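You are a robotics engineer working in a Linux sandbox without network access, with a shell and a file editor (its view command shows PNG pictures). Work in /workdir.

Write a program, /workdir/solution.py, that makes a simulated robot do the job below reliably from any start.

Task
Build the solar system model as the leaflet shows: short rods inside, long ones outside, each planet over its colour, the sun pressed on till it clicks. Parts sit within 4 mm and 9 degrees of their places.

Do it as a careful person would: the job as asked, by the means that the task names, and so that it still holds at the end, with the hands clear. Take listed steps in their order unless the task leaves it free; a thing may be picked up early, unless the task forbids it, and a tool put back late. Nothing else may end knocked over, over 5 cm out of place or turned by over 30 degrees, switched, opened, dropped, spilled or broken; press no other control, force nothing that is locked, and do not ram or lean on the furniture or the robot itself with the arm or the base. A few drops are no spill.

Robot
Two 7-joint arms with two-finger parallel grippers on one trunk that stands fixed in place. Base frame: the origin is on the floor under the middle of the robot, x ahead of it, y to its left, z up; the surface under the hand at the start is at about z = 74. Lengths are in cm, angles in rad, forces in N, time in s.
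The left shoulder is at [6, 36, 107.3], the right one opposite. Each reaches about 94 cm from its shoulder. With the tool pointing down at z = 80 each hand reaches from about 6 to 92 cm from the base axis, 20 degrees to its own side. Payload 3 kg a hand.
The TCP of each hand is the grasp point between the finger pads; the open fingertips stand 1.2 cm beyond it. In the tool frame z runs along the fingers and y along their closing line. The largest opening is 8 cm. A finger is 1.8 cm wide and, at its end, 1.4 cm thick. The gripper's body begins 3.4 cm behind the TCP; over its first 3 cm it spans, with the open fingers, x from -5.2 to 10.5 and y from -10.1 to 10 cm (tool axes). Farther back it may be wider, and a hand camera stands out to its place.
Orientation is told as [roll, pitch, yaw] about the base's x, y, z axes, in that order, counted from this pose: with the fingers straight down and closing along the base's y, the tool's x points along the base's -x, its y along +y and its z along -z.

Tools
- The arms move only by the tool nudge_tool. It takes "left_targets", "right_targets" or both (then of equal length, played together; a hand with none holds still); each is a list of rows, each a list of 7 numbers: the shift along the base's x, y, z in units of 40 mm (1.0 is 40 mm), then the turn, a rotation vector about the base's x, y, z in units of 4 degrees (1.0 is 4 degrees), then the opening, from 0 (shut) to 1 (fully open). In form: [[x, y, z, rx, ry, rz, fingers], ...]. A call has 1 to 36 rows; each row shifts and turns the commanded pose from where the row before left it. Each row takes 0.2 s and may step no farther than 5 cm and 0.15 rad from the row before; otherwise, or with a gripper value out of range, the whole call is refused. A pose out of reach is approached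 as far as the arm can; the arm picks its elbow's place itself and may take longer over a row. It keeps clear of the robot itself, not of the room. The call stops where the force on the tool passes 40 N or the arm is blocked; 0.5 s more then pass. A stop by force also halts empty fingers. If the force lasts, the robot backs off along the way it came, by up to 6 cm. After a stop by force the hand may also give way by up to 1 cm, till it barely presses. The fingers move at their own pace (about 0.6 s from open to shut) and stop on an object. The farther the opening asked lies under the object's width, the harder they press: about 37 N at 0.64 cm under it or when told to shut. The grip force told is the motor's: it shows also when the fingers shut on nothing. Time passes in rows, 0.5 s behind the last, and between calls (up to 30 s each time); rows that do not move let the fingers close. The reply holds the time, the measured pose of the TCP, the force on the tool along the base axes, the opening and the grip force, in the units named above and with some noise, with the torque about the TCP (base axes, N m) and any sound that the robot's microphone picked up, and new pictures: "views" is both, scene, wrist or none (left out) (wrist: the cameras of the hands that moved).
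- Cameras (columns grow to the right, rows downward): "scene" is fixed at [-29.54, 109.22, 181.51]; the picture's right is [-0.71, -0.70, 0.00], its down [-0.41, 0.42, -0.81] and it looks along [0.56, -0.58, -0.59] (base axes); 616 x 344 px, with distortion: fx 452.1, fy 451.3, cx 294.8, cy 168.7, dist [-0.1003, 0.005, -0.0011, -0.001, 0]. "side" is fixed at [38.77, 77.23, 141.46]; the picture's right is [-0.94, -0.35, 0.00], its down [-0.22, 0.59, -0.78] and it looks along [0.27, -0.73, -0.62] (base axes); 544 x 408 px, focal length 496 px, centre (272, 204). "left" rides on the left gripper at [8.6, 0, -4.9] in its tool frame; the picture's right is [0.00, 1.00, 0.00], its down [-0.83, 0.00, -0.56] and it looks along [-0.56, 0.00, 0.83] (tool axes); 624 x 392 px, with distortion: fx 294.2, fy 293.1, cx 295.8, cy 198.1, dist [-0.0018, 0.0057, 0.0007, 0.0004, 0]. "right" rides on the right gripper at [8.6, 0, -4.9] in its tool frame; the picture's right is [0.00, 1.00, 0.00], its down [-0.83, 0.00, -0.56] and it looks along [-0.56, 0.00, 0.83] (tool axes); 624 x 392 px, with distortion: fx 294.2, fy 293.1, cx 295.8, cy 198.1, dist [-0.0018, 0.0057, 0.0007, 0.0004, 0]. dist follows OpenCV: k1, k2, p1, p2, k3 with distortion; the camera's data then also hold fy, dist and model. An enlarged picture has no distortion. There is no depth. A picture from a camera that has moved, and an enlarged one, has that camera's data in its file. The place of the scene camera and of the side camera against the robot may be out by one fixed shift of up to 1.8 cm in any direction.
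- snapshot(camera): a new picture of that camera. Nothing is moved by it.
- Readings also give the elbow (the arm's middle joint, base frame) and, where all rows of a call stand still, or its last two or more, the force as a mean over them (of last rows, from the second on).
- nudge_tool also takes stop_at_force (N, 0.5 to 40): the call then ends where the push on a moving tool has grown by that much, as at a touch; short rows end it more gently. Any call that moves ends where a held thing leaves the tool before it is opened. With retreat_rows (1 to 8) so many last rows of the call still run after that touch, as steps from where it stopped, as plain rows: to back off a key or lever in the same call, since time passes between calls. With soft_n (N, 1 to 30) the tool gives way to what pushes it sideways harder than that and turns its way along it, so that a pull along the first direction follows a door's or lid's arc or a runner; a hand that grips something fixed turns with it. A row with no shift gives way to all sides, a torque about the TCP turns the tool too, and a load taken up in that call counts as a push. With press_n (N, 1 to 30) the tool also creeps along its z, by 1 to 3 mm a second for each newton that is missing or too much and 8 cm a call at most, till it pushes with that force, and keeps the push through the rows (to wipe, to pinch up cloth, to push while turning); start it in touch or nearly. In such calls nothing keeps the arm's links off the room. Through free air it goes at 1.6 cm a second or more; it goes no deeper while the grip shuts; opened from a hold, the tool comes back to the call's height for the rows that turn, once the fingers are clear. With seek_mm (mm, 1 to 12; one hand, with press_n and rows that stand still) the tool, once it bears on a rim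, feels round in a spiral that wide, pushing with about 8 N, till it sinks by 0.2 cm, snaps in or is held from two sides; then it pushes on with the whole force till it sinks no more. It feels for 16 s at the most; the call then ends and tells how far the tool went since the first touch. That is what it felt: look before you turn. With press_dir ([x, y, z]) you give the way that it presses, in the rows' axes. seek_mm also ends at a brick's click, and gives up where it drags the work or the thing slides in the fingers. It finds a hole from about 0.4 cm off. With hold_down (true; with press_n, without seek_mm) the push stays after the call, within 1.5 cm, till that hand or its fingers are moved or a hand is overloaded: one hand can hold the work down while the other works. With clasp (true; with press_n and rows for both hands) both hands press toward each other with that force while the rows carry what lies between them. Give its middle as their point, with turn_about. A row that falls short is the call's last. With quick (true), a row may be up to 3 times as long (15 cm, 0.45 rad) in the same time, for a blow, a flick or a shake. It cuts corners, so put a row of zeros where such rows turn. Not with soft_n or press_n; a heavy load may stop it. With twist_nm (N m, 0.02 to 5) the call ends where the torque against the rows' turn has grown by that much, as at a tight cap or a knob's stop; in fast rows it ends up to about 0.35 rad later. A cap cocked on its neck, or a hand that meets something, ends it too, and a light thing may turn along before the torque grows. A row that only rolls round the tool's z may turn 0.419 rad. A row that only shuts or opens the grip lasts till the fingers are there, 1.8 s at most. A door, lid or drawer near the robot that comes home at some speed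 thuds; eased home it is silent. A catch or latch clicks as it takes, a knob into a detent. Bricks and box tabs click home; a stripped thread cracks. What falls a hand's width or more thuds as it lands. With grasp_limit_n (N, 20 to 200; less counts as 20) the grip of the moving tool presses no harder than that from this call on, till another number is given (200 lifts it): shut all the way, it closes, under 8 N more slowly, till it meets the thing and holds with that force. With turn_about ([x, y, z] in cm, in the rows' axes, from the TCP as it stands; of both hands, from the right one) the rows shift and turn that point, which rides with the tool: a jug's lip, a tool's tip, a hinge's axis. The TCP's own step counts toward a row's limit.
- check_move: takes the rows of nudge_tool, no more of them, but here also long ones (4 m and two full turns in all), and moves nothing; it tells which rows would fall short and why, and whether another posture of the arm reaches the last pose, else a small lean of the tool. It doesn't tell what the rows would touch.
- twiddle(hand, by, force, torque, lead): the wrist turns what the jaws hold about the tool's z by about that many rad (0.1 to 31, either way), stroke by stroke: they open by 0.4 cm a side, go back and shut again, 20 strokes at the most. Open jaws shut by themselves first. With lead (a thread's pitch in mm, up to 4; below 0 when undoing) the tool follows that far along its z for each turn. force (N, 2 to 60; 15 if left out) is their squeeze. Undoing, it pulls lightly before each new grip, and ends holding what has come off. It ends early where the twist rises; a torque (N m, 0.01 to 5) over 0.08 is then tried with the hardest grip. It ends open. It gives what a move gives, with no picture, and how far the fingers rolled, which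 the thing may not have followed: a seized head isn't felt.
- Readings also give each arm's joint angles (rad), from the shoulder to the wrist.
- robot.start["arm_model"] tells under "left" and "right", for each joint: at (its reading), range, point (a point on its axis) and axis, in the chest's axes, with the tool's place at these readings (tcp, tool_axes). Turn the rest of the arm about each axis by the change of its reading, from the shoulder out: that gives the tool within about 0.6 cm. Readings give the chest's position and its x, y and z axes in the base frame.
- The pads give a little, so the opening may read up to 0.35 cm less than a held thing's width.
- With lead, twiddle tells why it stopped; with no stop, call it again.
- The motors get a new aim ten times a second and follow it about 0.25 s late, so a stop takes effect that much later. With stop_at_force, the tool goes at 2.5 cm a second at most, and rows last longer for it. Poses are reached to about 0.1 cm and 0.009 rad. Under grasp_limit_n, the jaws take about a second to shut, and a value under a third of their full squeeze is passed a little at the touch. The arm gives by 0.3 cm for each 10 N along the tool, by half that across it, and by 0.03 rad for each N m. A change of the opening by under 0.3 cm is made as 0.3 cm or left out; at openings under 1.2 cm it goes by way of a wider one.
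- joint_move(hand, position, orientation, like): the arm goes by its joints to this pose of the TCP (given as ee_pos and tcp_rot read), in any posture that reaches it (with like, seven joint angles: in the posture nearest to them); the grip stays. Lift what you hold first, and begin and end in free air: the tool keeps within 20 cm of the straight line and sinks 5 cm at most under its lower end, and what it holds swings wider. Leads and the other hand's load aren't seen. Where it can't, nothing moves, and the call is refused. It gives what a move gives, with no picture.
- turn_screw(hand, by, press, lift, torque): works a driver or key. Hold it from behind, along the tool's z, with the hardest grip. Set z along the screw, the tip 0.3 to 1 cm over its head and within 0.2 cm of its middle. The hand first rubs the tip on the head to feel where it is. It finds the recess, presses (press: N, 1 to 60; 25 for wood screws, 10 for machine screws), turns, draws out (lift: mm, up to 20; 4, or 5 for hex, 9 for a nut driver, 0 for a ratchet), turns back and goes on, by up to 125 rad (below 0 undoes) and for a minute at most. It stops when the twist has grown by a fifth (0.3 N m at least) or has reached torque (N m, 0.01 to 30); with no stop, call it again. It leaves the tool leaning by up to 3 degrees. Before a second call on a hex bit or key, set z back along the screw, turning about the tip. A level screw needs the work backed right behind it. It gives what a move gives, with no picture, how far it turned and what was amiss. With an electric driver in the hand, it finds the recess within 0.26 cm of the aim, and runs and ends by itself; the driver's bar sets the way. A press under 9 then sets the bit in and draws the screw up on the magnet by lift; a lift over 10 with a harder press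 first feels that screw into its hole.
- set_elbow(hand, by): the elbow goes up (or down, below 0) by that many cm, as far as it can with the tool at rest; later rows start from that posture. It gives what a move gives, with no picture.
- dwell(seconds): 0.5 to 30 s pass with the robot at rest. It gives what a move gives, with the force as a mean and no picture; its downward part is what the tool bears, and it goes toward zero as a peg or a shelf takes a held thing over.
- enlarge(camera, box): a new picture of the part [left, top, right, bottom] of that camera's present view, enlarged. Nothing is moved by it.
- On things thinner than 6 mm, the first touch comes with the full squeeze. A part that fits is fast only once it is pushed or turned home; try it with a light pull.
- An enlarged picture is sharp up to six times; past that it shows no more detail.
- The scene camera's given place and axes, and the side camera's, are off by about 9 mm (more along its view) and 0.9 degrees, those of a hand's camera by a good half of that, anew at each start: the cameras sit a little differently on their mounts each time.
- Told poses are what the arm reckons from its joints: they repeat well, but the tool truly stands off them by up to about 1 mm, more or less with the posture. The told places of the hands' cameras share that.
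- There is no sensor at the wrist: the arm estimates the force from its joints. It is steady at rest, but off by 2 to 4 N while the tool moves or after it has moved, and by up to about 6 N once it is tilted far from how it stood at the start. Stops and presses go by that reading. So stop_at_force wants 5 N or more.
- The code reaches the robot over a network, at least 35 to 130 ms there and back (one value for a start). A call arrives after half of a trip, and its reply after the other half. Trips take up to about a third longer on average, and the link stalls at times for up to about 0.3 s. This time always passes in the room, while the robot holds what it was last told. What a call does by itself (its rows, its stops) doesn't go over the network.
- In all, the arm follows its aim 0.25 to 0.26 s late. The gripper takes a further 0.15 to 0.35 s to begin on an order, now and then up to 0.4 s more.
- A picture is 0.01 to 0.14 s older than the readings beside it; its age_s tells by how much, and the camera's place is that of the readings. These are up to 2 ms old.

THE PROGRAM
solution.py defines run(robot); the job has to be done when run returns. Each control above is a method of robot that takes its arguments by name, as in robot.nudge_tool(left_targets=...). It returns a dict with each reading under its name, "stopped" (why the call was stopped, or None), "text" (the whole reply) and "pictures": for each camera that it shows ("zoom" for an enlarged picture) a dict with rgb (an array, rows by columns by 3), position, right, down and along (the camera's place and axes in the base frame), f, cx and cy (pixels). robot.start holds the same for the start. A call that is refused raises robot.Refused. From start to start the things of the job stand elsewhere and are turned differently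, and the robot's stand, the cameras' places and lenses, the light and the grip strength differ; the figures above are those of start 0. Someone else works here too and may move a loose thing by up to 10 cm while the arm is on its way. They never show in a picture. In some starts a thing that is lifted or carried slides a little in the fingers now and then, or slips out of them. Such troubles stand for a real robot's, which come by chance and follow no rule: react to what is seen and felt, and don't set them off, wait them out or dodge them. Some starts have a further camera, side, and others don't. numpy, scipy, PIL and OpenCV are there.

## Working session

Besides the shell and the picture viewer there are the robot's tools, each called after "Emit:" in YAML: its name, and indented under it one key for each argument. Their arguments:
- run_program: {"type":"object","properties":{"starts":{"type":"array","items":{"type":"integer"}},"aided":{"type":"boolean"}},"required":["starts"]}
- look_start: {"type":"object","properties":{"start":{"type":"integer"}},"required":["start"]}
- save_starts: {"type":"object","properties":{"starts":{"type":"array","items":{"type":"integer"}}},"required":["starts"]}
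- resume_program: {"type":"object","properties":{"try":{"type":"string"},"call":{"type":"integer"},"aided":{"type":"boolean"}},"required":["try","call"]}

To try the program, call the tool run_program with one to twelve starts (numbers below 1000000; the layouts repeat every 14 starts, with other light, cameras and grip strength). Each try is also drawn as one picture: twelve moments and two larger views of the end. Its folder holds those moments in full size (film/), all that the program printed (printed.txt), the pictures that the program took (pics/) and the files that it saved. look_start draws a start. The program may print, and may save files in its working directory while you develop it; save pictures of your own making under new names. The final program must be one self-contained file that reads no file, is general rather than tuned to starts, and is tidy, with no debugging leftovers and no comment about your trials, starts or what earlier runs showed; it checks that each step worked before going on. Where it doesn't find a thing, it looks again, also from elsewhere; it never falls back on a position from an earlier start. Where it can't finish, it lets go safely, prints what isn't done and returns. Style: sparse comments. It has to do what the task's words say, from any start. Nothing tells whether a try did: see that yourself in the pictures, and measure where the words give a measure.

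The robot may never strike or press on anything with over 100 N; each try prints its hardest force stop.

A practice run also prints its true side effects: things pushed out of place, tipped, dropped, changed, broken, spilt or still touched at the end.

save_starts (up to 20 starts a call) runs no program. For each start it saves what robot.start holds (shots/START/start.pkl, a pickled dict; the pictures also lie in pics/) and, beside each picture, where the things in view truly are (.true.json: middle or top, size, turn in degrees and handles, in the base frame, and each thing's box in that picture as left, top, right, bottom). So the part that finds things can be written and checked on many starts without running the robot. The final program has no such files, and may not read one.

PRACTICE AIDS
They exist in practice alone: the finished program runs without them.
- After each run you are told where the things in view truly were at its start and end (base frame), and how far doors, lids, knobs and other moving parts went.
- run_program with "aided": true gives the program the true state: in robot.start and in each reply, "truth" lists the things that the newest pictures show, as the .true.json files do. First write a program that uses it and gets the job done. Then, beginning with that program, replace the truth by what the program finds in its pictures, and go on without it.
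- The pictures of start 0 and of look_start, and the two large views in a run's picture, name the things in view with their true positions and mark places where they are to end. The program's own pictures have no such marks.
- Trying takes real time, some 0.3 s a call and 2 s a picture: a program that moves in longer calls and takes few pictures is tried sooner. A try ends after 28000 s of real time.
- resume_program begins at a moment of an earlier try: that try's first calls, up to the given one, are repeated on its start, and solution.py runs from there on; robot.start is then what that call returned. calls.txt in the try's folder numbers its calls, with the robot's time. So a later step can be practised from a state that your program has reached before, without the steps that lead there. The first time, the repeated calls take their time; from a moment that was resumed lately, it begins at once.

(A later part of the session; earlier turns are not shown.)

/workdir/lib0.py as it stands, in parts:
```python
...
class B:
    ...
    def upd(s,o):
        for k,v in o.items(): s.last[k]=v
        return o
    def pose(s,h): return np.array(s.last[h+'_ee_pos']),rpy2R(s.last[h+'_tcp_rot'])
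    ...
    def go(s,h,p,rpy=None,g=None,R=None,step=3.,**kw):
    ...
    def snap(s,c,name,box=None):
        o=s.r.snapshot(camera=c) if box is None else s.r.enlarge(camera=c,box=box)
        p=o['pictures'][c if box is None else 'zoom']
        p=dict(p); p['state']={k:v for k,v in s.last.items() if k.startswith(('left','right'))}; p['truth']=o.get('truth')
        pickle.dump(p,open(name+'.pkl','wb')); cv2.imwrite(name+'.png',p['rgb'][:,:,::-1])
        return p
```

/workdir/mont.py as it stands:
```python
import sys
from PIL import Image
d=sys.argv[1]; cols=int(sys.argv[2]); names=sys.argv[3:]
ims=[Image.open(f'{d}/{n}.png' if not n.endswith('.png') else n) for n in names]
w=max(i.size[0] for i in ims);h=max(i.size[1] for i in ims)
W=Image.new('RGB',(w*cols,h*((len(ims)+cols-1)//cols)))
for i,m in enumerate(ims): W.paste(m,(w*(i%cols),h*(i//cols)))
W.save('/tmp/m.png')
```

View /tmp/m.png

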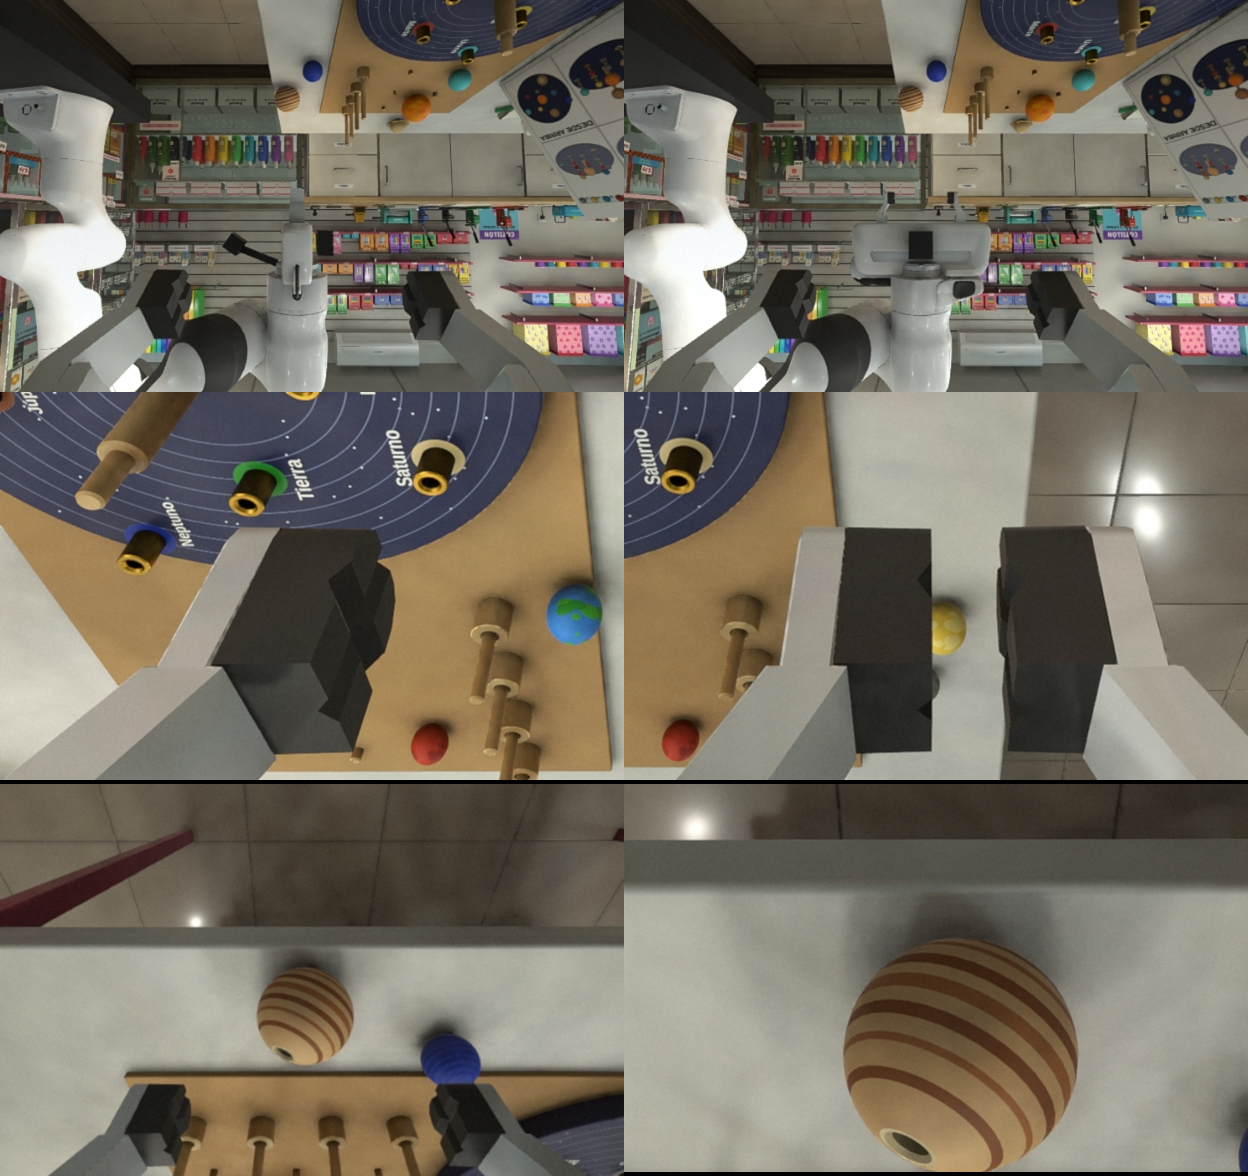

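```bash
cd /workdir; cat > kin.py <<'E'
import numpy as np
from scipy.spatial.transform import Rotation as Rot
def rod(a,t):
    K=np.array([[0,-a[2],a[1]],[a[2],0,-a[0]],[-a[1],a[0],0]]); return np.eye(3)+np.sin(t)*K+(1-np.cos(t))*K@K
class Arm:
    def __init__(s,start,h):
        m=start['arm_model'][h]; C=np.array(start['chest axes']).T; c=np.array(start['chest position'])
        s.at=np.array(m['at']); s.rng=np.array(m['range']); s.pt=np.array(m['point'])@C.T+c
        s.ax=np.array(m['axis'])@C.T; s.ax/=np.linalg.norm(s.ax,axis=1)[:,None]
        s.p=C@np.array(m['tcp'])+c; s.R=C@np.array(m['tool_axes']).T
    def fk(s,q):
        R=np.eye(3); t=np.zeros(3); P=[];A=[]
        for i in range(7):
            P.append(R@s.pt[i]+t); A.append(R@s.ax[i])
            Q=rod(s.ax[i],q[i]-s.at[i]); t=t+R@(s.pt[i]-Q@s.pt[i]); R=R@Q
        return R@s.p+t,R@s.R,np.array(P),np.array(A)
    def ik(s,p,R,q,n=80):
        q=np.array(q,float)
        for _ in range(n):
            a,Q,P,A=s.fk(q)
            e=np.r_[p-a,30*Rot.from_matrix(R@Q.T).as_rotvec()]
            if np.linalg.norm(e)<.01: break
            J=np.r_[np.cross(A,a-P).T,30*A.T]
            d=J.T@np.linalg.solve(J@J.T+1.0*np.eye(6),e)
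            q=np.clip(q+d*min(1,.3/np.abs(d).max()),s.rng[:,0],s.rng[:,1])
        return q,np.linalg.norm(e)
if __name__=='__main__':
    import pickle
    d=pickle.load(open('shots/0/start.pkl','rb'))
    for h in('left','right'):
        a=Arm(d,h); np.set_printoptions(precision=2,suppress=True)
        p,R,P,A=a.fk(np.zeros(7)); print(p,R,P,A,sep='\n')
    a=Arm(d,'left'); print(a.fk([0.319, 0.414, 0.152, 1.789, -0.353, 0.654, 0.702])[0])
E
python3 kin.py
cat lib0.py > solution.py; cat >> solution.py <<'E'
def proj(p,X):
    d=np.array(X)-p['position']; return p['cx']+p['f']*(d@p['right'])/(d@p['along']),p['cy']+p['f']*(d@p['down'])/(d@p['along'])
def zoom(b,h,X,name,w=104):
    p=b.snap(h,name+'_w'); u,v=proj(p,X); u=int(np.clip(u,w/2,624-w/2)); hh=w*392/624; v=int(np.clip(v,hh/2+1,391-hh/2))
    return b.snap(h,name,[int(u-w/2),int(v-hh/2),int(u+w/2),int(v+hh/2)])
def run(robot):
    b=B(robot)
    b.go('right',[57,-14,98],[0,0,0])
    b.go('left',[57,20,107],[0,-.98,-np.pi/2])
    zoom(b,'left',[57,-14,106],'g0',260)
    b.go('right',[57,-14,98],[0,0,np.pi/2])
    zoom(b,'left',[57,-14,106],'g1',300)
    b.go('right',[57,-25,100],[0,0,0])
    i=0
    for p,r in [([72,8,98],[0,-.2,0]),([72,18,96],[0,-.2,-.8]),([76,20,94],[0,-.2,-1.4]),([70,-2,96],[0,-.3,.5]),([66,6,92],[0,-.4,0])]:
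        b.go('left',p,r); zoom(b,'left',[78.5,6,77],'b%d'%i,400); i+=1
    b.go('left',[68,20,100],[0,0,-1.4])
    b.go('left',[68,20,100],[0,0,-3.3])
    for p,r in [([82,8,98],[0,.7,-3.5]),([84,16,96],[0.2,.7,-3.4])]:
        o=b.go('left',p,r); zoom(b,'left',[78.5,6,77],'b%d'%i,400); i+=1
        print(o['left_joint angles'])
E
```

```text
[ -2.81  35.98 198.  ]
[[ 1. -0. -0.]
 [ 0.  1. -0.]
 [ 0.  0.  1.]]
[[  6.    35.98 107.3 ]
 [  6.    35.98 107.3 ]
 [  5.99  35.98 138.9 ]
 [ 14.25  35.99 138.9 ]
 [  6.    35.98 177.3 ]
 [  6.    35.98 177.3 ]
 [ -2.8   35.98 188.  ]]
[[ 0.  0. -1.]
 [-0.  1.  0.]
 [-0.  0. -1.]
 [-0.  1.  0.]
 [-0.  0. -1.]
 [-0.  1.  0.]
 [ 0.  0. -1.]]
[ -2.77 -36.02 198.  ]
[[ 1. -0. -0.]
 [ 0.  1. -0.]
 [ 0.  0.  1.]]
[[  6.02 -36.02 107.3 ]
 [  6.02 -36.02 107.3 ]
 [  6.02 -36.02 138.9 ]
 [ 14.28 -36.01 138.9 ]
 [  6.04 -36.02 177.31]
 [  6.04 -36.02 177.31]
 [ -2.77 -36.02 188.  ]]
[[ 0.  0.  1.]
 [-0.  1.  0.]
 [-0.  0.  1.]
 [-0.  1. -0.]
 [-0. -0.  1.]
 [-0.  1.  0.]
 [-0. -0.  1.]]
[69.99  6.1  99.96]
```

Emit:
run_program:
  starts: [0]

```text
start 0: the program ran to its end; ended at 35 s after 31 calls; force stops 0; side effects: none; picture: runs/006_start0/film.png
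truly, at the start (base frame, cm): model base middle [78.5, 6.0, 79.2], turned -90.0 degrees; short rod middle [68.5, 44.5, 77.3], turned -90.0 degrees; grey planet middle [85.5, 25.4, 75.6], turned -20.0 degrees; short rod middle [68.5, 38.7, 77.3], turned -90.0 degrees; yellow planet middle [72.8, 25.4, 75.9], turned 97.0 degrees; short rod middle [68.5, 32.9, 77.3], turned -90.0 degrees; blue and green planet middle [76.6, 42.5, 76.1], turned 91.0 degrees; short rod middle [68.5, 27.1, 77.3], turned -90.0 degrees; red planet middle [56.2, 35.1, 75.1], turned 43.0 degrees; long rod middle [68.5, -14.5, 79.1], turned -90.0 degrees; striped brown planet middle [59.3, -26.7, 76.5], turned -116.0 degrees; long rod middle [68.5, -20.3, 79.1], turned -90.0 degrees; ringed planet middle [84.3, -33.5, 76.5], turned 36.0 degrees; long rod middle [68.5, -26.1, 79.1], turned -90.0 degrees; teal planet middle [85.5, -15.0, 76.4], turned -90.0 degrees; long rod middle [68.5, -31.9, 79.1], turned -90.0 degrees
truly, at the end (base frame, cm): model base middle [78.5, 6.0, 79.2], turned -90.0 degrees; short rod middle [68.5, 44.5, 77.3], turned -90.0 degrees; grey planet middle [85.5, 25.4, 75.6], turned -20.0 degrees; short rod middle [68.5, 38.7, 77.3], turned -90.0 degrees; yellow planet middle [72.8, 25.4, 75.9], turned 97.0 degrees; short rod middle [68.5, 32.9, 77.3], turned -90.0 degrees; blue and green planet middle [76.6, 42.5, 76.1], turned 91.0 degrees; short rod middle [68.5, 27.1, 77.3], turned -90.0 degrees; red planet middle [56.2, 35.1, 75.1], turned 43.0 degrees; long rod middle [68.5, -14.5, 79.1], turned -90.0 degrees; striped brown planet middle [59.3, -26.7, 76.5], turned -116.0 degrees; long rod middle [68.5, -20.3, 79.1], turned -90.0 degrees; ringed planet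 middle [84.3, -33.5, 76.5], turned 36.0 degrees; long rod middle [68.5, -26.1, 79.1], turned -90.0 degrees; teal planet middle [85.5, -15.0, 76.4], turned -90.0 degrees; long rod middle [68.5, -31.9, 79.1], turned -90.0 degrees
right go [ 57 -14  98] -> [56.98, -14.04, 97.99] [-0.002, 0.0, 0.004] [-0.4, 0.5, 1.0] 8.0 1.6
left go [ 57  20 107] -> [56.99, 20.07, 107.06] [0.007, -0.983, -1.583] [-0.2, 1.2, -0.2] 8.0 5.1
right go [ 57 -14  98] -> [56.98, -13.99, 97.98] [0.002, 0.002, 1.569] [1.3, 0.3, -0.2] 8.0 8.6
right go [ 57 -25 100] -> [57.0, -25.15, 99.96] [0.0, 0.003, -0.007] [0.7, 2.6, 0.5] 8.0 12.1
left go [72  8 98] -> [72.04, 7.96, 97.95] [0.002, -0.195, 0.005] [0.3, 1.2, 1.8] 8.0 15.6
left go [72 18 96] -> [71.95, 17.98, 96.07] [-0.002, -0.206, -0.801] [-0.1, -1.1, 0.1] 8.0 17.7
left go [76 20 94] -> [75.99, 19.99, 94.02] [0.0, -0.195, -1.402] [-0.7, -0.9, 0.4] 8.0 19.4
left go [70 -2 96] -> [70.07, -2.03, 95.97] [-0.005, -0.302, 0.503] [0.2, 0.0, 0.0] 8.0 23.4
left go [66  6 92] -> [65.95, 6.02, 92.06] [0.004, -0.403, -0.009] [0.5, -0.6, -1.3] 8.0 25.1
left go [ 68  20 100] -> [68.03, 20.07, 99.86] [0.007, 0.002, -1.403] [-1.3, -0.5, 1.1] 8.0 28.1
left go [ 68  20 100] -> [68.06, 20.07, 100.1] [-0.005, -0.002, 2.991] [1.2, -1.0, -0.5] 8.0 31.9
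left go [82  8 98] -> [81.99, 8.03, 97.97] [-0.002, 0.7, 2.78] [0.0, 1.5, 0.4] 8.0 34.0
[0.288, 0.682, 0.066, 1.593, -0.119, 0.169, -3.067]
left go [84 16 96] -> [83.95, 15.89, 96.02] [0.21, 0.702, 2.892] [0.7, 0.1, 1.7] 8.0 35.2
[-0.138, 0.759, 0.459, 1.607, -0.017, 0.157, -3.355]
```

```bash
cd /workdir; python3 mont.py runs/006_start0 2 g0 g1 b0 b2 b5_w b5
```

```text
(no output)
```

View /tmp/m.png

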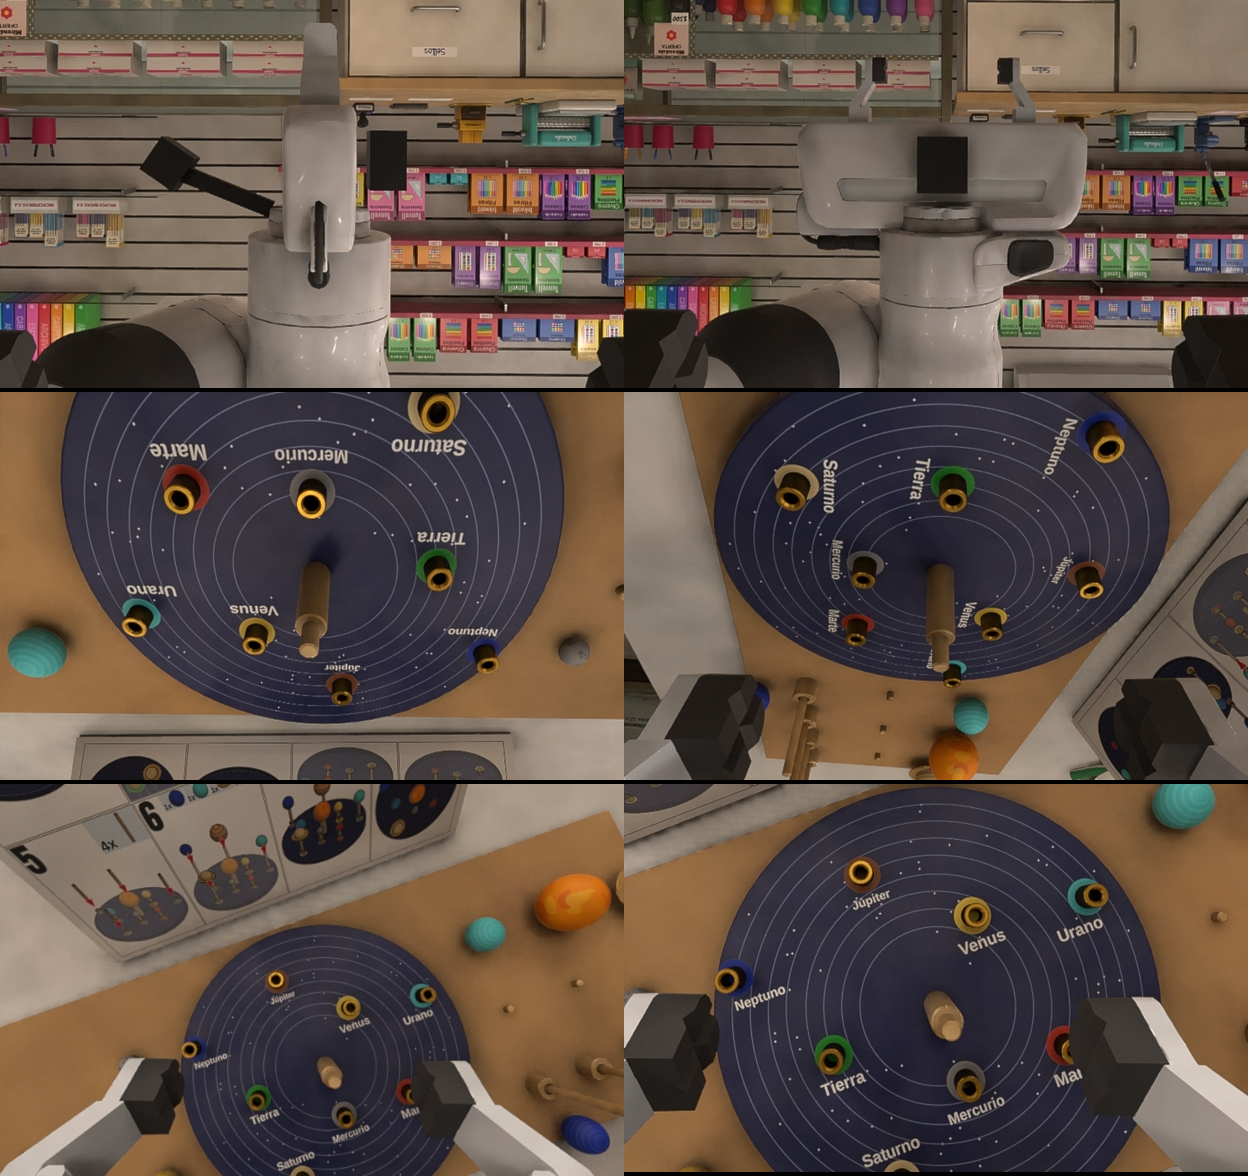

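```bash
cd /workdir; cat > dv.py <<'E'
import numpy as np, pickle, cv2
from scipy.spatial.transform import Rotation as Rot
from scipy.optimize import least_squares
from scipy.ndimage import map_coordinates, gaussian_filter
np.set_printoptions(precision=3,suppress=True,linewidth=150)
R0=np.diag([-1.,1,-1])
def rpy2R(r): return Rot.from_euler('xyz',r).as_matrix()@R0
def load(f): return pickle.load(open(f,'rb'))
def camRt(p):
    R=np.array([p['right'],p['down'],p['along']]).T; u,_,vt=np.linalg.svd(R); return u@vt,np.array(p['position'],float)
def proj(p,X,d=None):
    R,t=camRt(p)
    if d is not None: t=t+R@d[:3]; R=R@Rot.from_rotvec(d[3:]).as_matrix()
    c=(np.asarray(X,float)-t)@R; x=c[...,0]/c[...,2]; y=c[...,1]/c[...,2]
    if 'dist' in p:
        k1,k2,p1,p2,k3=p['dist']; r=x*x+y*y; s=1+k1*r+k2*r*r+k3*r**3
        x,y=x*s+2*p1*x*y+p2*(r+2*x*x),y*s+p1*(r+2*y*y)+2*p2*x*y
    return np.stack([p['cx']+p['f']*x,p['cy']+p.get('fy',p['f'])*y],-1)
def samp(im,uv): 
    return cv2.remap(im,uv[...,0].astype('f4'),uv[...,1].astype('f4'),cv2.INTER_LINEAR)
E
python3 - <<'E'
from dv import *
p=load('runs/006_start0/b5.pkl')
for i in range(7):
    q=load(f'runs/006_start0/b{i}.pkl'); R,t=camRt(q); st=q['state']; T=rpy2R(st['left_tcp_rot'])
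    print(T.T@(t-st['left_ee_pos']),(T.T@R).ravel(),q['f'],q['cx'],q['cy'])
outs=[]
for z in (76.1,):
  for n in ('b5','b0'):
    p=load(f'runs/006_start0/{n}.pkl')
    g=np.arange(-16,16,.05); X=np.stack(np.broadcast_arrays(78.5-g[:,None],6-g[None,:],z),-1)
    outs.append(samp(p['rgb'],proj(p,X)))
cv2.imwrite('/tmp/m.png',np.hstack(outs)[:,:,::-1])
E
```

```text
[ 8.634 -0.143 -4.855] [ 0.    -0.827 -0.562  1.     0.002 -0.002  0.003 -0.562  0.827] 453.3 342.5 292.6
[ 8.504 -0.091 -4.831] [ 0.003 -0.827 -0.563  1.     0.002  0.002 -0.001 -0.563  0.827] 453.5 364.1 199.8
[ 8.547 -0.025 -4.807] [ 0.003 -0.826 -0.564  1.     0.002  0.002 -0.001 -0.564  0.826] 453.5 311.9 164.3
[ 8.672 -0.143 -4.848] [ 0.001 -0.827 -0.562  1.     0.001  0.001 -0.    -0.562  0.827] 453.4 264.2 247.8
[ 8.558 -0.069 -4.812] [ 0.004 -0.827 -0.562  1.     0.004  0.002  0.001 -0.562  0.827] 453.4 311.9 219.9
[ 8.675  0.103 -4.84 ] [ 0.002 -0.828 -0.561  1.     0.002  0.002 -0.001 -0.561  0.828] 454.0 267.3 91.6
[ 8.708 -0.174 -4.813] [ 0.003 -0.827 -0.562  1.     0.004 -0.     0.002 -0.562  0.827] 454.2 186.1 91.6
```

View /tmp/m.png

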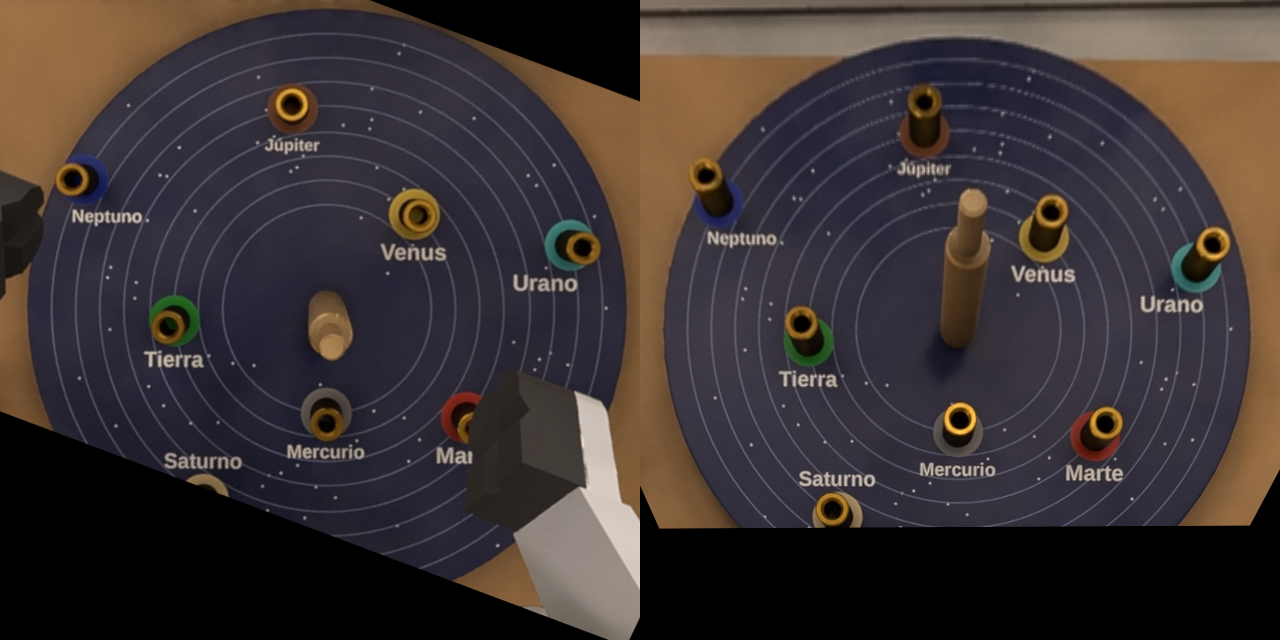

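```bash
cd /workdir; cat > fit0.py <<'E'
from dv import *
P=[load(f'runs/006_start0/b{i}.pkl') for i in range(7)]
# coarse: disc outline
def outline(p):
    im=p['rgb'].astype('f4'); m=((im[...,2]-im[...,0])>4)&(im.max(-1)<130)
    m=cv2.morphologyEx(m.astype('u1'),cv2.MORPH_CLOSE,np.ones((7,7)))
    cs,_=cv2.findContours(m,cv2.RETR_EXTERNAL,cv2.CHAIN_APPROX_NONE); c=max(cs,key=cv2.contourArea)[:,0]
    return c[(c[:,0]>2)&(c[:,1]>2)&(c[:,0]<620)&(c[:,1]<im.shape[0]-3)][::4]
def back(p,uv,z,d):
    R,t=camRt(p); t=t+R@d[:3]; R=R@Rot.from_rotvec(d[3:]).as_matrix()
    r=np.c_[(uv[:,0]-p['cx'])/p['f'],(uv[:,1]-p['cy'])/p['f'],np.ones(len(uv))]@R.T
    return t+r*((z-t[2])/r[:,2])[:,None]
O=[outline(p) for p in P]
def res(x): return np.concatenate([np.linalg.norm(back(p,o,x[8],x[:6])[:,:2]-x[6:8],axis=1)-15 for p,o in zip(P,O)]+[x[:3]*.2,x[3:6]*20])
x=least_squares(res,np.r_[np.zeros(6),78.5,6,76],loss='cauchy',f_scale=.1).x; print(x)
rad=5.2+1.22*np.arange(8)
for it,w in enumerate((.55,.4,.3,.2)):
    obs=[]
    for p in P:
        g=gaussian_filter(p['rgb'].astype('f4').sum(-1),.7); L=[]
        for k in range(8):
            a=np.linspace(0,2*np.pi,120,endpoint=False)[:,None]; s=np.linspace(-w,w,41)
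            X=np.stack([x[6]+(rad[k]+s)*np.cos(a),x[7]+(rad[k]+s)*np.sin(a),0*a*s+x[8]],-1)
            uv=proj(p,X,x[:6]); v=map_coordinates(g,[uv[...,1],uv[...,0]],order=3,cval=999)
            j=v.argmax(1); i=np.arange(120); ok=(v.max(1)<380)&(v.max(1)-np.maximum(v[:,0],v[:,-1])>15)&(np.abs(v[:,0]-v[:,-1])<15)
            L.append(np.c_[uv[i,j],np.full(120,k)][ok])
        obs.append(np.concatenate(L))
    def res(y): return np.concatenate([np.linalg.norm(back(p,o,y[8],y[:6])[:,:2]-y[6:8],axis=1)-y[9:][o[:,2].astype(int)] for p,o in zip(P,obs)])
    r=least_squares(res,np.r_[x[:9],rad],loss='cauchy',f_scale=.05); x=r.x; rad=x[9:]; print(x,[len(o) for o in obs],np.median(np.abs(r.fun)))
# per-view pose, then rectify
D=[]
for p,o in zip(P,obs):
    r=least_squares(lambda d:np.r_[np.linalg.norm(back(p,o,x[8],d)[:,:2]-x[6:8],axis=1)-rad[o[:,2].astype(int)],(d-x[:6])*[.3,.3,.3,30,30,30]],x[:6],loss='cauchy',f_scale=.03); D.append(r.x); print(r.x-x[:6],np.median(np.abs(r.fun)))
pickle.dump((x,D),open('/tmp/fit0.pkl','wb'))
E
python3 fit0.py
```

```text
[-0.04   0.646 -0.335  0.002 -0.004 -0.007 78.547  5.96  76.003]
[-0.013  0.496 -0.043 -0.004 -0.004 -0.004 78.604  5.993 76.369  5.164  6.368  7.563  8.751 10.049 11.243 12.438 13.635] [630, 561, 494, 595, 395, 680, 615] 0.02689814435600013
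[-0.097  0.639 -0.006  0.    -0.001 -0.008 78.614  5.962 76.386  5.154  6.356  7.549  8.733 10.035 11.227 12.421 13.617] [666, 698, 689, 657, 637, 680, 627] 0.026517439209994276
[-0.093  0.656 -0.011  0.001 -0.001 -0.008 78.613  5.962 76.388  5.154  6.356  7.548  8.733 10.034 11.226 12.422 13.617] [684, 712, 707, 659, 646, 697, 646] 0.028436899618439426
[-0.053  0.656  0.002  0.001 -0.002 -0.007 78.616  5.962 76.383  5.153  6.353  7.546  8.731 10.031 11.225 12.421 13.616] [633, 732, 699, 535, 196, 715, 426] 0.018029757932402468
[ 0.016  0.017 -0.015 -0.     0.001  0.001] 0.004523127731967058
[-0.029 -0.013  0.009 -0.     0.     0.   ] 0.005412852234559118
[ 0.028  0.028 -0.003  0.001 -0.001 -0.001] 0.005204553685182134
[-0.024 -0.027 -0.032 -0.002 -0.    -0.001] 0.004915893963012508
[-0.165 -0.045 -0.074 -0.001  0.     0.   ] 0.0043557417846393776
[ 0.018 -0.007 -0.013 -0.    -0.001  0.   ] 0.004718872354465553
[ 0.136  0.065 -0.008  0.    -0.001  0.   ] 0.0043866629497602005
```

```bash
cd /workdir; cat >> fit0.py <<'E'
print('fixed radii')
rad=np.array([5.2,6.4,7.6,8.8,10.1,11.3,12.5,13.7])-.025
def res(y): return np.concatenate([np.linalg.norm(back(p,o,y[8],y[:6])[:,:2]-y[6:8],axis=1)-rad[o[:,2].astype(int)] for p,o in zip(P,obs)])
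r=least_squares(res,x[:9],loss='cauchy',f_scale=.05); x=r.x; print(x)
D=[]
for p,o in zip(P,obs):
    r=least_squares(lambda d:np.r_[np.linalg.norm(back(p,o,x[8],d)[:,:2]-x[6:8],axis=1)-rad[o[:,2].astype(int)],(d-x[:6])*[.3,.3,.3,30,30,30]],x[:6],loss='cauchy',f_scale=.03); D.append(r.x)
from scipy.optimize import minimize
G=[gaussian_filter(p['rgb'].astype('f4'),(.6,.6,0)) for p in P]
a=np.linspace(0,2*np.pi,60,endpoint=False)
def edge(c,r,e=.05):
    s=0
    for p,d,g in zip(P,D,G):
        f=lambda r:samp(g,proj(p,np.stack([c[0]+r*np.cos(a),c[1]+r*np.sin(a),c[2]+0*a],-1)[None],d))[0]
        s+=np.sqrt(np.linalg.norm(f(r-e)-f(r+e),axis=-1)).mean()
    return s/7
init={'mer':(-5.15,0),'ven':(4.7,-4.4),'ear':(-.6,7.6),'mar':(-5.4,-7),'jup':(9.95,1.7),'sat':(-9.6,6),'ura':(3.2,-12.1),'nep':(6.4,12.1)}
for k,v in init.items():
    c0=np.r_[x[6]+v[0],x[7]+v[1]]
    r=min((minimize(lambda y:-edge(y[:3],y[3],.07),np.r_[c0,z,.8],method='Nelder-Mead',options=dict(initial_simplex=np.r_[c0,z,.8]+np.r_[np.zeros((1,4)),np.eye(4)*.1])) for z in(77.6,78,78.4)),key=lambda r:r.fun)
    s=minimize(lambda y:-edge(np.r_[y[:2],x[8]],y[2],.07),np.r_[c0,1.25],method='Nelder-Mead',options=dict(initial_simplex=np.r_[c0,1.25]+np.r_[np.zeros((1,3)),np.eye(3)*.1]))
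    e=r.x[:2]-x[6:8]; e2=s.x[:2]-x[6:8]; print(k,np.hypot(*e).round(3),np.degrees(np.arctan2(e[1],e[0])).round(2),(r.x[2]-x[8]).round(3),r.x[3].round(3),'spot',np.hypot(*e2).round(3),np.degrees(np.arctan2(e2[1],e2[0])).round(2),s.x[2].round(2))
for z0,r0 in((84,.5),(82.3,.9)):
    r=min((minimize(lambda y:-edge(y[:3],y[3]),np.r_[x[6:8],z,r0],method='Nelder-Mead',options=dict(initial_simplex=np.r_[x[6:8],z,r0]+np.r_[np.zeros((1,4)),np.eye(4)*.1])) for z in z0+np.arange(-.4,.5,.2)),key=lambda r:r.fun); print(r.x-np.r_[x[6:9],0])
pickle.dump((x,D),open('/tmp/fit0.pkl','wb'))
E
python3 fit0.py | sed -n '/fixed/,$p'
```

```text
fixed radii
[-0.082  0.623 -0.092  0.001 -0.002 -0.008 78.606  5.946 76.344]
mer 5.173 -179.94 1.498 0.779 spot 5.196 -179.84 1.27
ven 6.444 -42.23 1.489 0.783 spot 6.397 -42.3 1.27
ear 7.599 95.02 1.508 0.78 spot 7.592 95.06 1.28
mar 8.767 -127.38 1.439 0.423 spot 8.776 -127.35 1.27
jup 10.098 10.13 1.498 0.775 spot 10.082 10.2 1.26
sat 11.29 147.68 1.425 0.429 spot 11.28 147.64 1.27
ura 12.282 -74.83 1.437 0.581 spot 12.476 -74.85 1.26
nep 13.704 62.64 1.444 0.415 spot 13.681 62.64 1.29
[0.004 0.007 7.365 0.504]
[-0.006  0.003  5.371  0.914]
```

```bash
cd /workdir
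python3 - <<'E'
from dv import *
for f,col in (('runs/002_start0/a_big.pkl','sun'),):
    p=load(f); im=p['rgb'].astype(float); m=(im[...,2]<.22*im[...,0])&(im[...,0]>60)
    n,l,st,c=cv2.connectedComponentsWithStats(m.astype('u1')); i=1+st[1:,4].argmax(); print(st[i],c[i])
    R,t=camRt(p); cs=max(cv2.findContours((l==i).astype('u1'),0,1)[0],key=len)[:,0]
    r=np.c_[(cs[:,0]-p['cx'])/p['f'],(cs[:,1]-p['cy'])/p['fy'],np.ones(len(cs))]@R.T; r/=np.linalg.norm(r,axis=1)[:,None]
    a=np.linalg.lstsq(r,np.ones(len(r)))[0]; al=np.arccos(1/np.linalg.norm(a))+.5/294; a/=np.linalg.norm(a)
    for rad in(2.8,3,3.2,3.4): print(rad,t+a*rad/np.sin(al))
E
```

```text
[ 242  191   68   69 3365] [275.713 223.711]
2.8 [ 85.897 -23.743  76.586]
3 [ 87.072 -23.866  75.132]
3.2 [ 88.247 -23.989  73.678]
3.4 [ 89.422 -24.113  72.224]
```

```bash
cd /workdir; cat >> lib0.py <<'E'
def TR(phi,th):
    phi,th=np.radians(phi),np.radians(th)
    z=np.array([np.sin(th)*np.cos(phi),np.sin(th)*np.sin(phi),-np.cos(th)]); x=np.array([np.cos(th)*np.cos(phi),np.cos(th)*np.sin(phi),np.sin(th)])
    return np.array([x,np.cross(z,x),z]).T
def show(o,h,tag=''): print(tag,o['time_s'],o['stopped'],o[h+'_ee_pos'],o[h+'_tcp_rot'],o[h+'_wrist_force'],o[h+'_gripper_width'],o[h+'_grasp_force'],[l for l in o['text'].split('\n') if not l.startswith(('left','right','chest','time'))])
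def nud(b,h,d,n=1,g=None,tag='',**kw):
    if g is not None: b.g[h]=g
    o=b.upd(b.r.nudge_tool(**{h+'_targets':[[d[0]/4/n,d[1]/4/n,d[2]/4/n,0,0,0,b.g[h]]]*n},**kw)); show(o,h,tag); return o
E
cat lib0.py > solution.py; cat >> solution.py <<'E'
def run(robot):
    b=B(robot); h='right'
    b.go(h,[70,-25,95],[0,0,1.7])
    b.go(h,[85.5,-23.5,88],R=TR(8,25))
    o=b.upd(robot.snapshot(camera=h)); print(o['text'])
    for i in range(2): nud(b,h,[0,0,0],tag='zero')
    show(b.upd(robot.dwell(seconds=1)),h,'dwell')
    for i in range(3): nud(b,h,[.03,0,0],tag='+.03')
    b.snap(h,'s0')
    b.go(h,[85.5,-23.5,77.4],R=TR(8,25))
    b.snap(h,'s1')
    nud(b,h,[0,0,0],g=0,tag='close')
    b.snap(h,'s2')
    nud(b,h,[0,0,3],4,tag='lift')
    b.go(h,[82,-15,92]); b.go(h,[78.5,6,89],R=TR(25,25))
    nud(b,h,np.array([78.5,6,87.5])-b.pose(h)[0],2)
    b.snap(h,'s3'); b.snap('side','s4',[150,130,290,230])
    nud(b,h,[0,0,-3.2],16,stop_at_force=8,tag='down')
    show(b.upd(robot.dwell(seconds=1)),h,'dwell')
    for i in range(5):
        o=nud(b,h,[0,0,-.2],1,tag='push')
        if o[h+'_wrist_force'][2]>30: break
    b.snap('side','s5',[150,130,290,230])
E
```

```text
(no output)
```

Emit:
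run_program:
  starts: [0]

```text
start 0: the program ran to its end; ended at 29 s after 28 calls; force stops 0; side effects: solar sun is still touched; picture: runs/007_start0/film.png
truly, at the start (base frame, cm): model base middle [78.5, 6.0, 79.2], turned -90.0 degrees; short rod middle [68.5, 44.5, 77.3], turned -90.0 degrees; grey planet middle [85.5, 25.4, 75.6], turned -20.0 degrees; short rod middle [68.5, 38.7, 77.3], turned -90.0 degrees; yellow planet middle [72.8, 25.4, 75.9], turned 97.0 degrees; short rod middle [68.5, 32.9, 77.3], turned -90.0 degrees; blue and green planet middle [76.6, 42.5, 76.1], turned 91.0 degrees; short rod middle [68.5, 27.1, 77.3], turned -90.0 degrees; red planet middle [56.2, 35.1, 75.1], turned 43.0 degrees; long rod middle [68.5, -14.5, 79.1], turned -90.0 degrees; striped brown planet middle [59.3, -26.7, 76.5], turned -116.0 degrees; long rod middle [68.5, -20.3, 79.1], turned -90.0 degrees; ringed planet middle [84.3, -33.5, 76.5], turned 36.0 degrees; long rod middle [68.5, -26.1, 79.1], turned -90.0 degrees; teal planet middle [85.5, -15.0, 76.4], turned -90.0 degrees; long rod middle [68.5, -31.9, 79.1], turned -90.0 degrees
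truly, at the end (base frame, cm): model base middle [78.5, 6.0, 79.2], turned -90.0 degrees; short rod middle [68.5, 44.5, 77.3], turned -90.0 degrees; grey planet middle [85.5, 25.4, 75.6], turned -20.0 degrees; short rod middle [68.5, 38.7, 77.3], turned -90.0 degrees; yellow planet middle [72.8, 25.4, 75.9], turned 97.0 degrees; short rod middle [68.5, 32.9, 77.3], turned -90.0 degrees; blue and green planet middle [76.6, 42.5, 76.1], turned 91.0 degrees; short rod middle [68.5, 27.1, 77.3], turned -90.0 degrees; red planet middle [56.2, 35.1, 75.1], turned 43.0 degrees; long rod middle [68.5, -14.5, 79.1], turned -90.0 degrees; striped brown planet middle [59.3, -26.7, 76.5], turned -116.0 degrees; long rod middle [68.5, -20.3, 79.1], turned -90.0 degrees; ringed planet middle [84.3, -33.5, 76.5], turned 36.0 degrees; long rod middle [68.5, -26.1, 79.1], turned -90.0 degrees; teal planet middle [85.5, -15.0, 76.4], turned -90.0 degrees; long rod middle [68.5, -31.9, 79.1], turned -90.0 degrees
right go [ 70 -25  95] -> [69.98, -25.01, 95.03] [0.002, 0.005, 1.703] [-0.2, 0.4, 2.6] 8.0 3.6
right go [ 85.5 -23.5  88. ] -> [85.49, -23.43, 88.0] [-0.003, 0.436, -3.002] [-1.2, 0.3, 1.4] 8.0 6.9
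taken
zero 7.8 None [85.48, -23.47, 88.03] [-0.003, 0.438, -3.007] [0.3, 0.6, 0.6] 8.0 0.1 []
zero 8.5 None [85.48, -23.47, 88.03] [-0.003, 0.438, -3.007] [0.3, 0.5, 0.6] 8.0 0.1 []
dwell 10.1 None [85.48, -23.47, 88.03] [-0.003, 0.438, -3.007] [0.3, 0.5, 0.6] 8.0 0.2 []
+.03 10.8 None [85.48, -23.47, 88.03] [-0.003, 0.438, -3.007] [0.2, 0.6, 0.5] 8.0 0.0 []
+.03 11.6 None [85.48, -23.47, 88.03] [-0.003, 0.438, -3.007] [0.3, 0.6, 0.6] 8.0 0.0 []
+.03 12.3 None [85.62, -23.48, 88.07] [-0.003, 0.438, -3.007] [0.0, 0.5, 0.7] 8.0 0.0 []
right go [ 85.5 -23.5  77.4] -> [85.49, -23.48, 77.36] [-0.005, 0.436, -3.007] [-0.4, 0.5, 1.1] 8.0 13.9
close 15.6 None [85.5, -23.68, 77.42] [0.003, 0.438, -3.002] [2.0, -3.7, 1.5] 5.59 37.0 []
lift 17.0 None [85.41, -23.51, 80.32] [0.002, 0.436, -3.002] [0.5, 0.1, -1.4] 5.59 37.0 []
right go [ 82 -15  92] -> [82.07, -15.0, 92.0] [-0.004, 0.429, -3.004] [0.1, -0.8, -1.2] 5.59 18.6
right go [78.5  6.  89. ] -> [78.45, 5.93, 89.06] [0.005, 0.445, -2.704] [-0.4, 0.3, -0.4] 5.59 20.7
 21.7 None [78.47, 6.1, 87.46] [0.003, 0.445, -2.704] [0.1, 0.4, 1.7] 5.59 36.6 []
down 23.9 stopped in row 8 (right hand): the force on the tool changed by as much as was asked; the commanded pose now lies on the row's line, as far along as the tool got [78.42, 6.2, 86.45] [0.0, 0.443, -2.704] [-1.0, 3.4, -1.5] 5.59 37.0 ["stopped in row 8 (right hand): the force on the tool changed by as much as was asked; the commanded pose now lies on the row's line, as far along as the tool got"]
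dwell 25.5 None [78.42, 6.2, 86.46] [0.002, 0.443, -2.704] [-1.6, 3.4, -1.3] 5.59 36.6 []
push 26.2 None [78.45, 6.2, 86.26] [0.002, 0.438, -2.704] [-0.5, 2.9, 0.2] 5.59 37.0 []
push 27.0 None [78.44, 6.19, 86.23] [0.0, 0.441, -2.704] [0.0, 4.6, 1.8] 5.59 36.7 []
push 27.7 None [78.43, 6.18, 85.93] [0.0, 0.441, -2.704] [0.8, 5.0, 1.6] 5.59 36.6 []
push 28.5 None [78.42, 6.19, 85.77] [0.0, 0.441, -2.704] [0.0, 3.6, 2.7] 5.59 37.0 []
push 29.2 None [78.44, 6.2, 85.51] [0.002, 0.438, -2.703] [-1.2, 3.6, 3.4] 5.59 37.6 []
```

```bash
cd /workdir; python3 mont.py runs/007_start0 2 s1 s2 s3 s5
```

```text
(no output)
```

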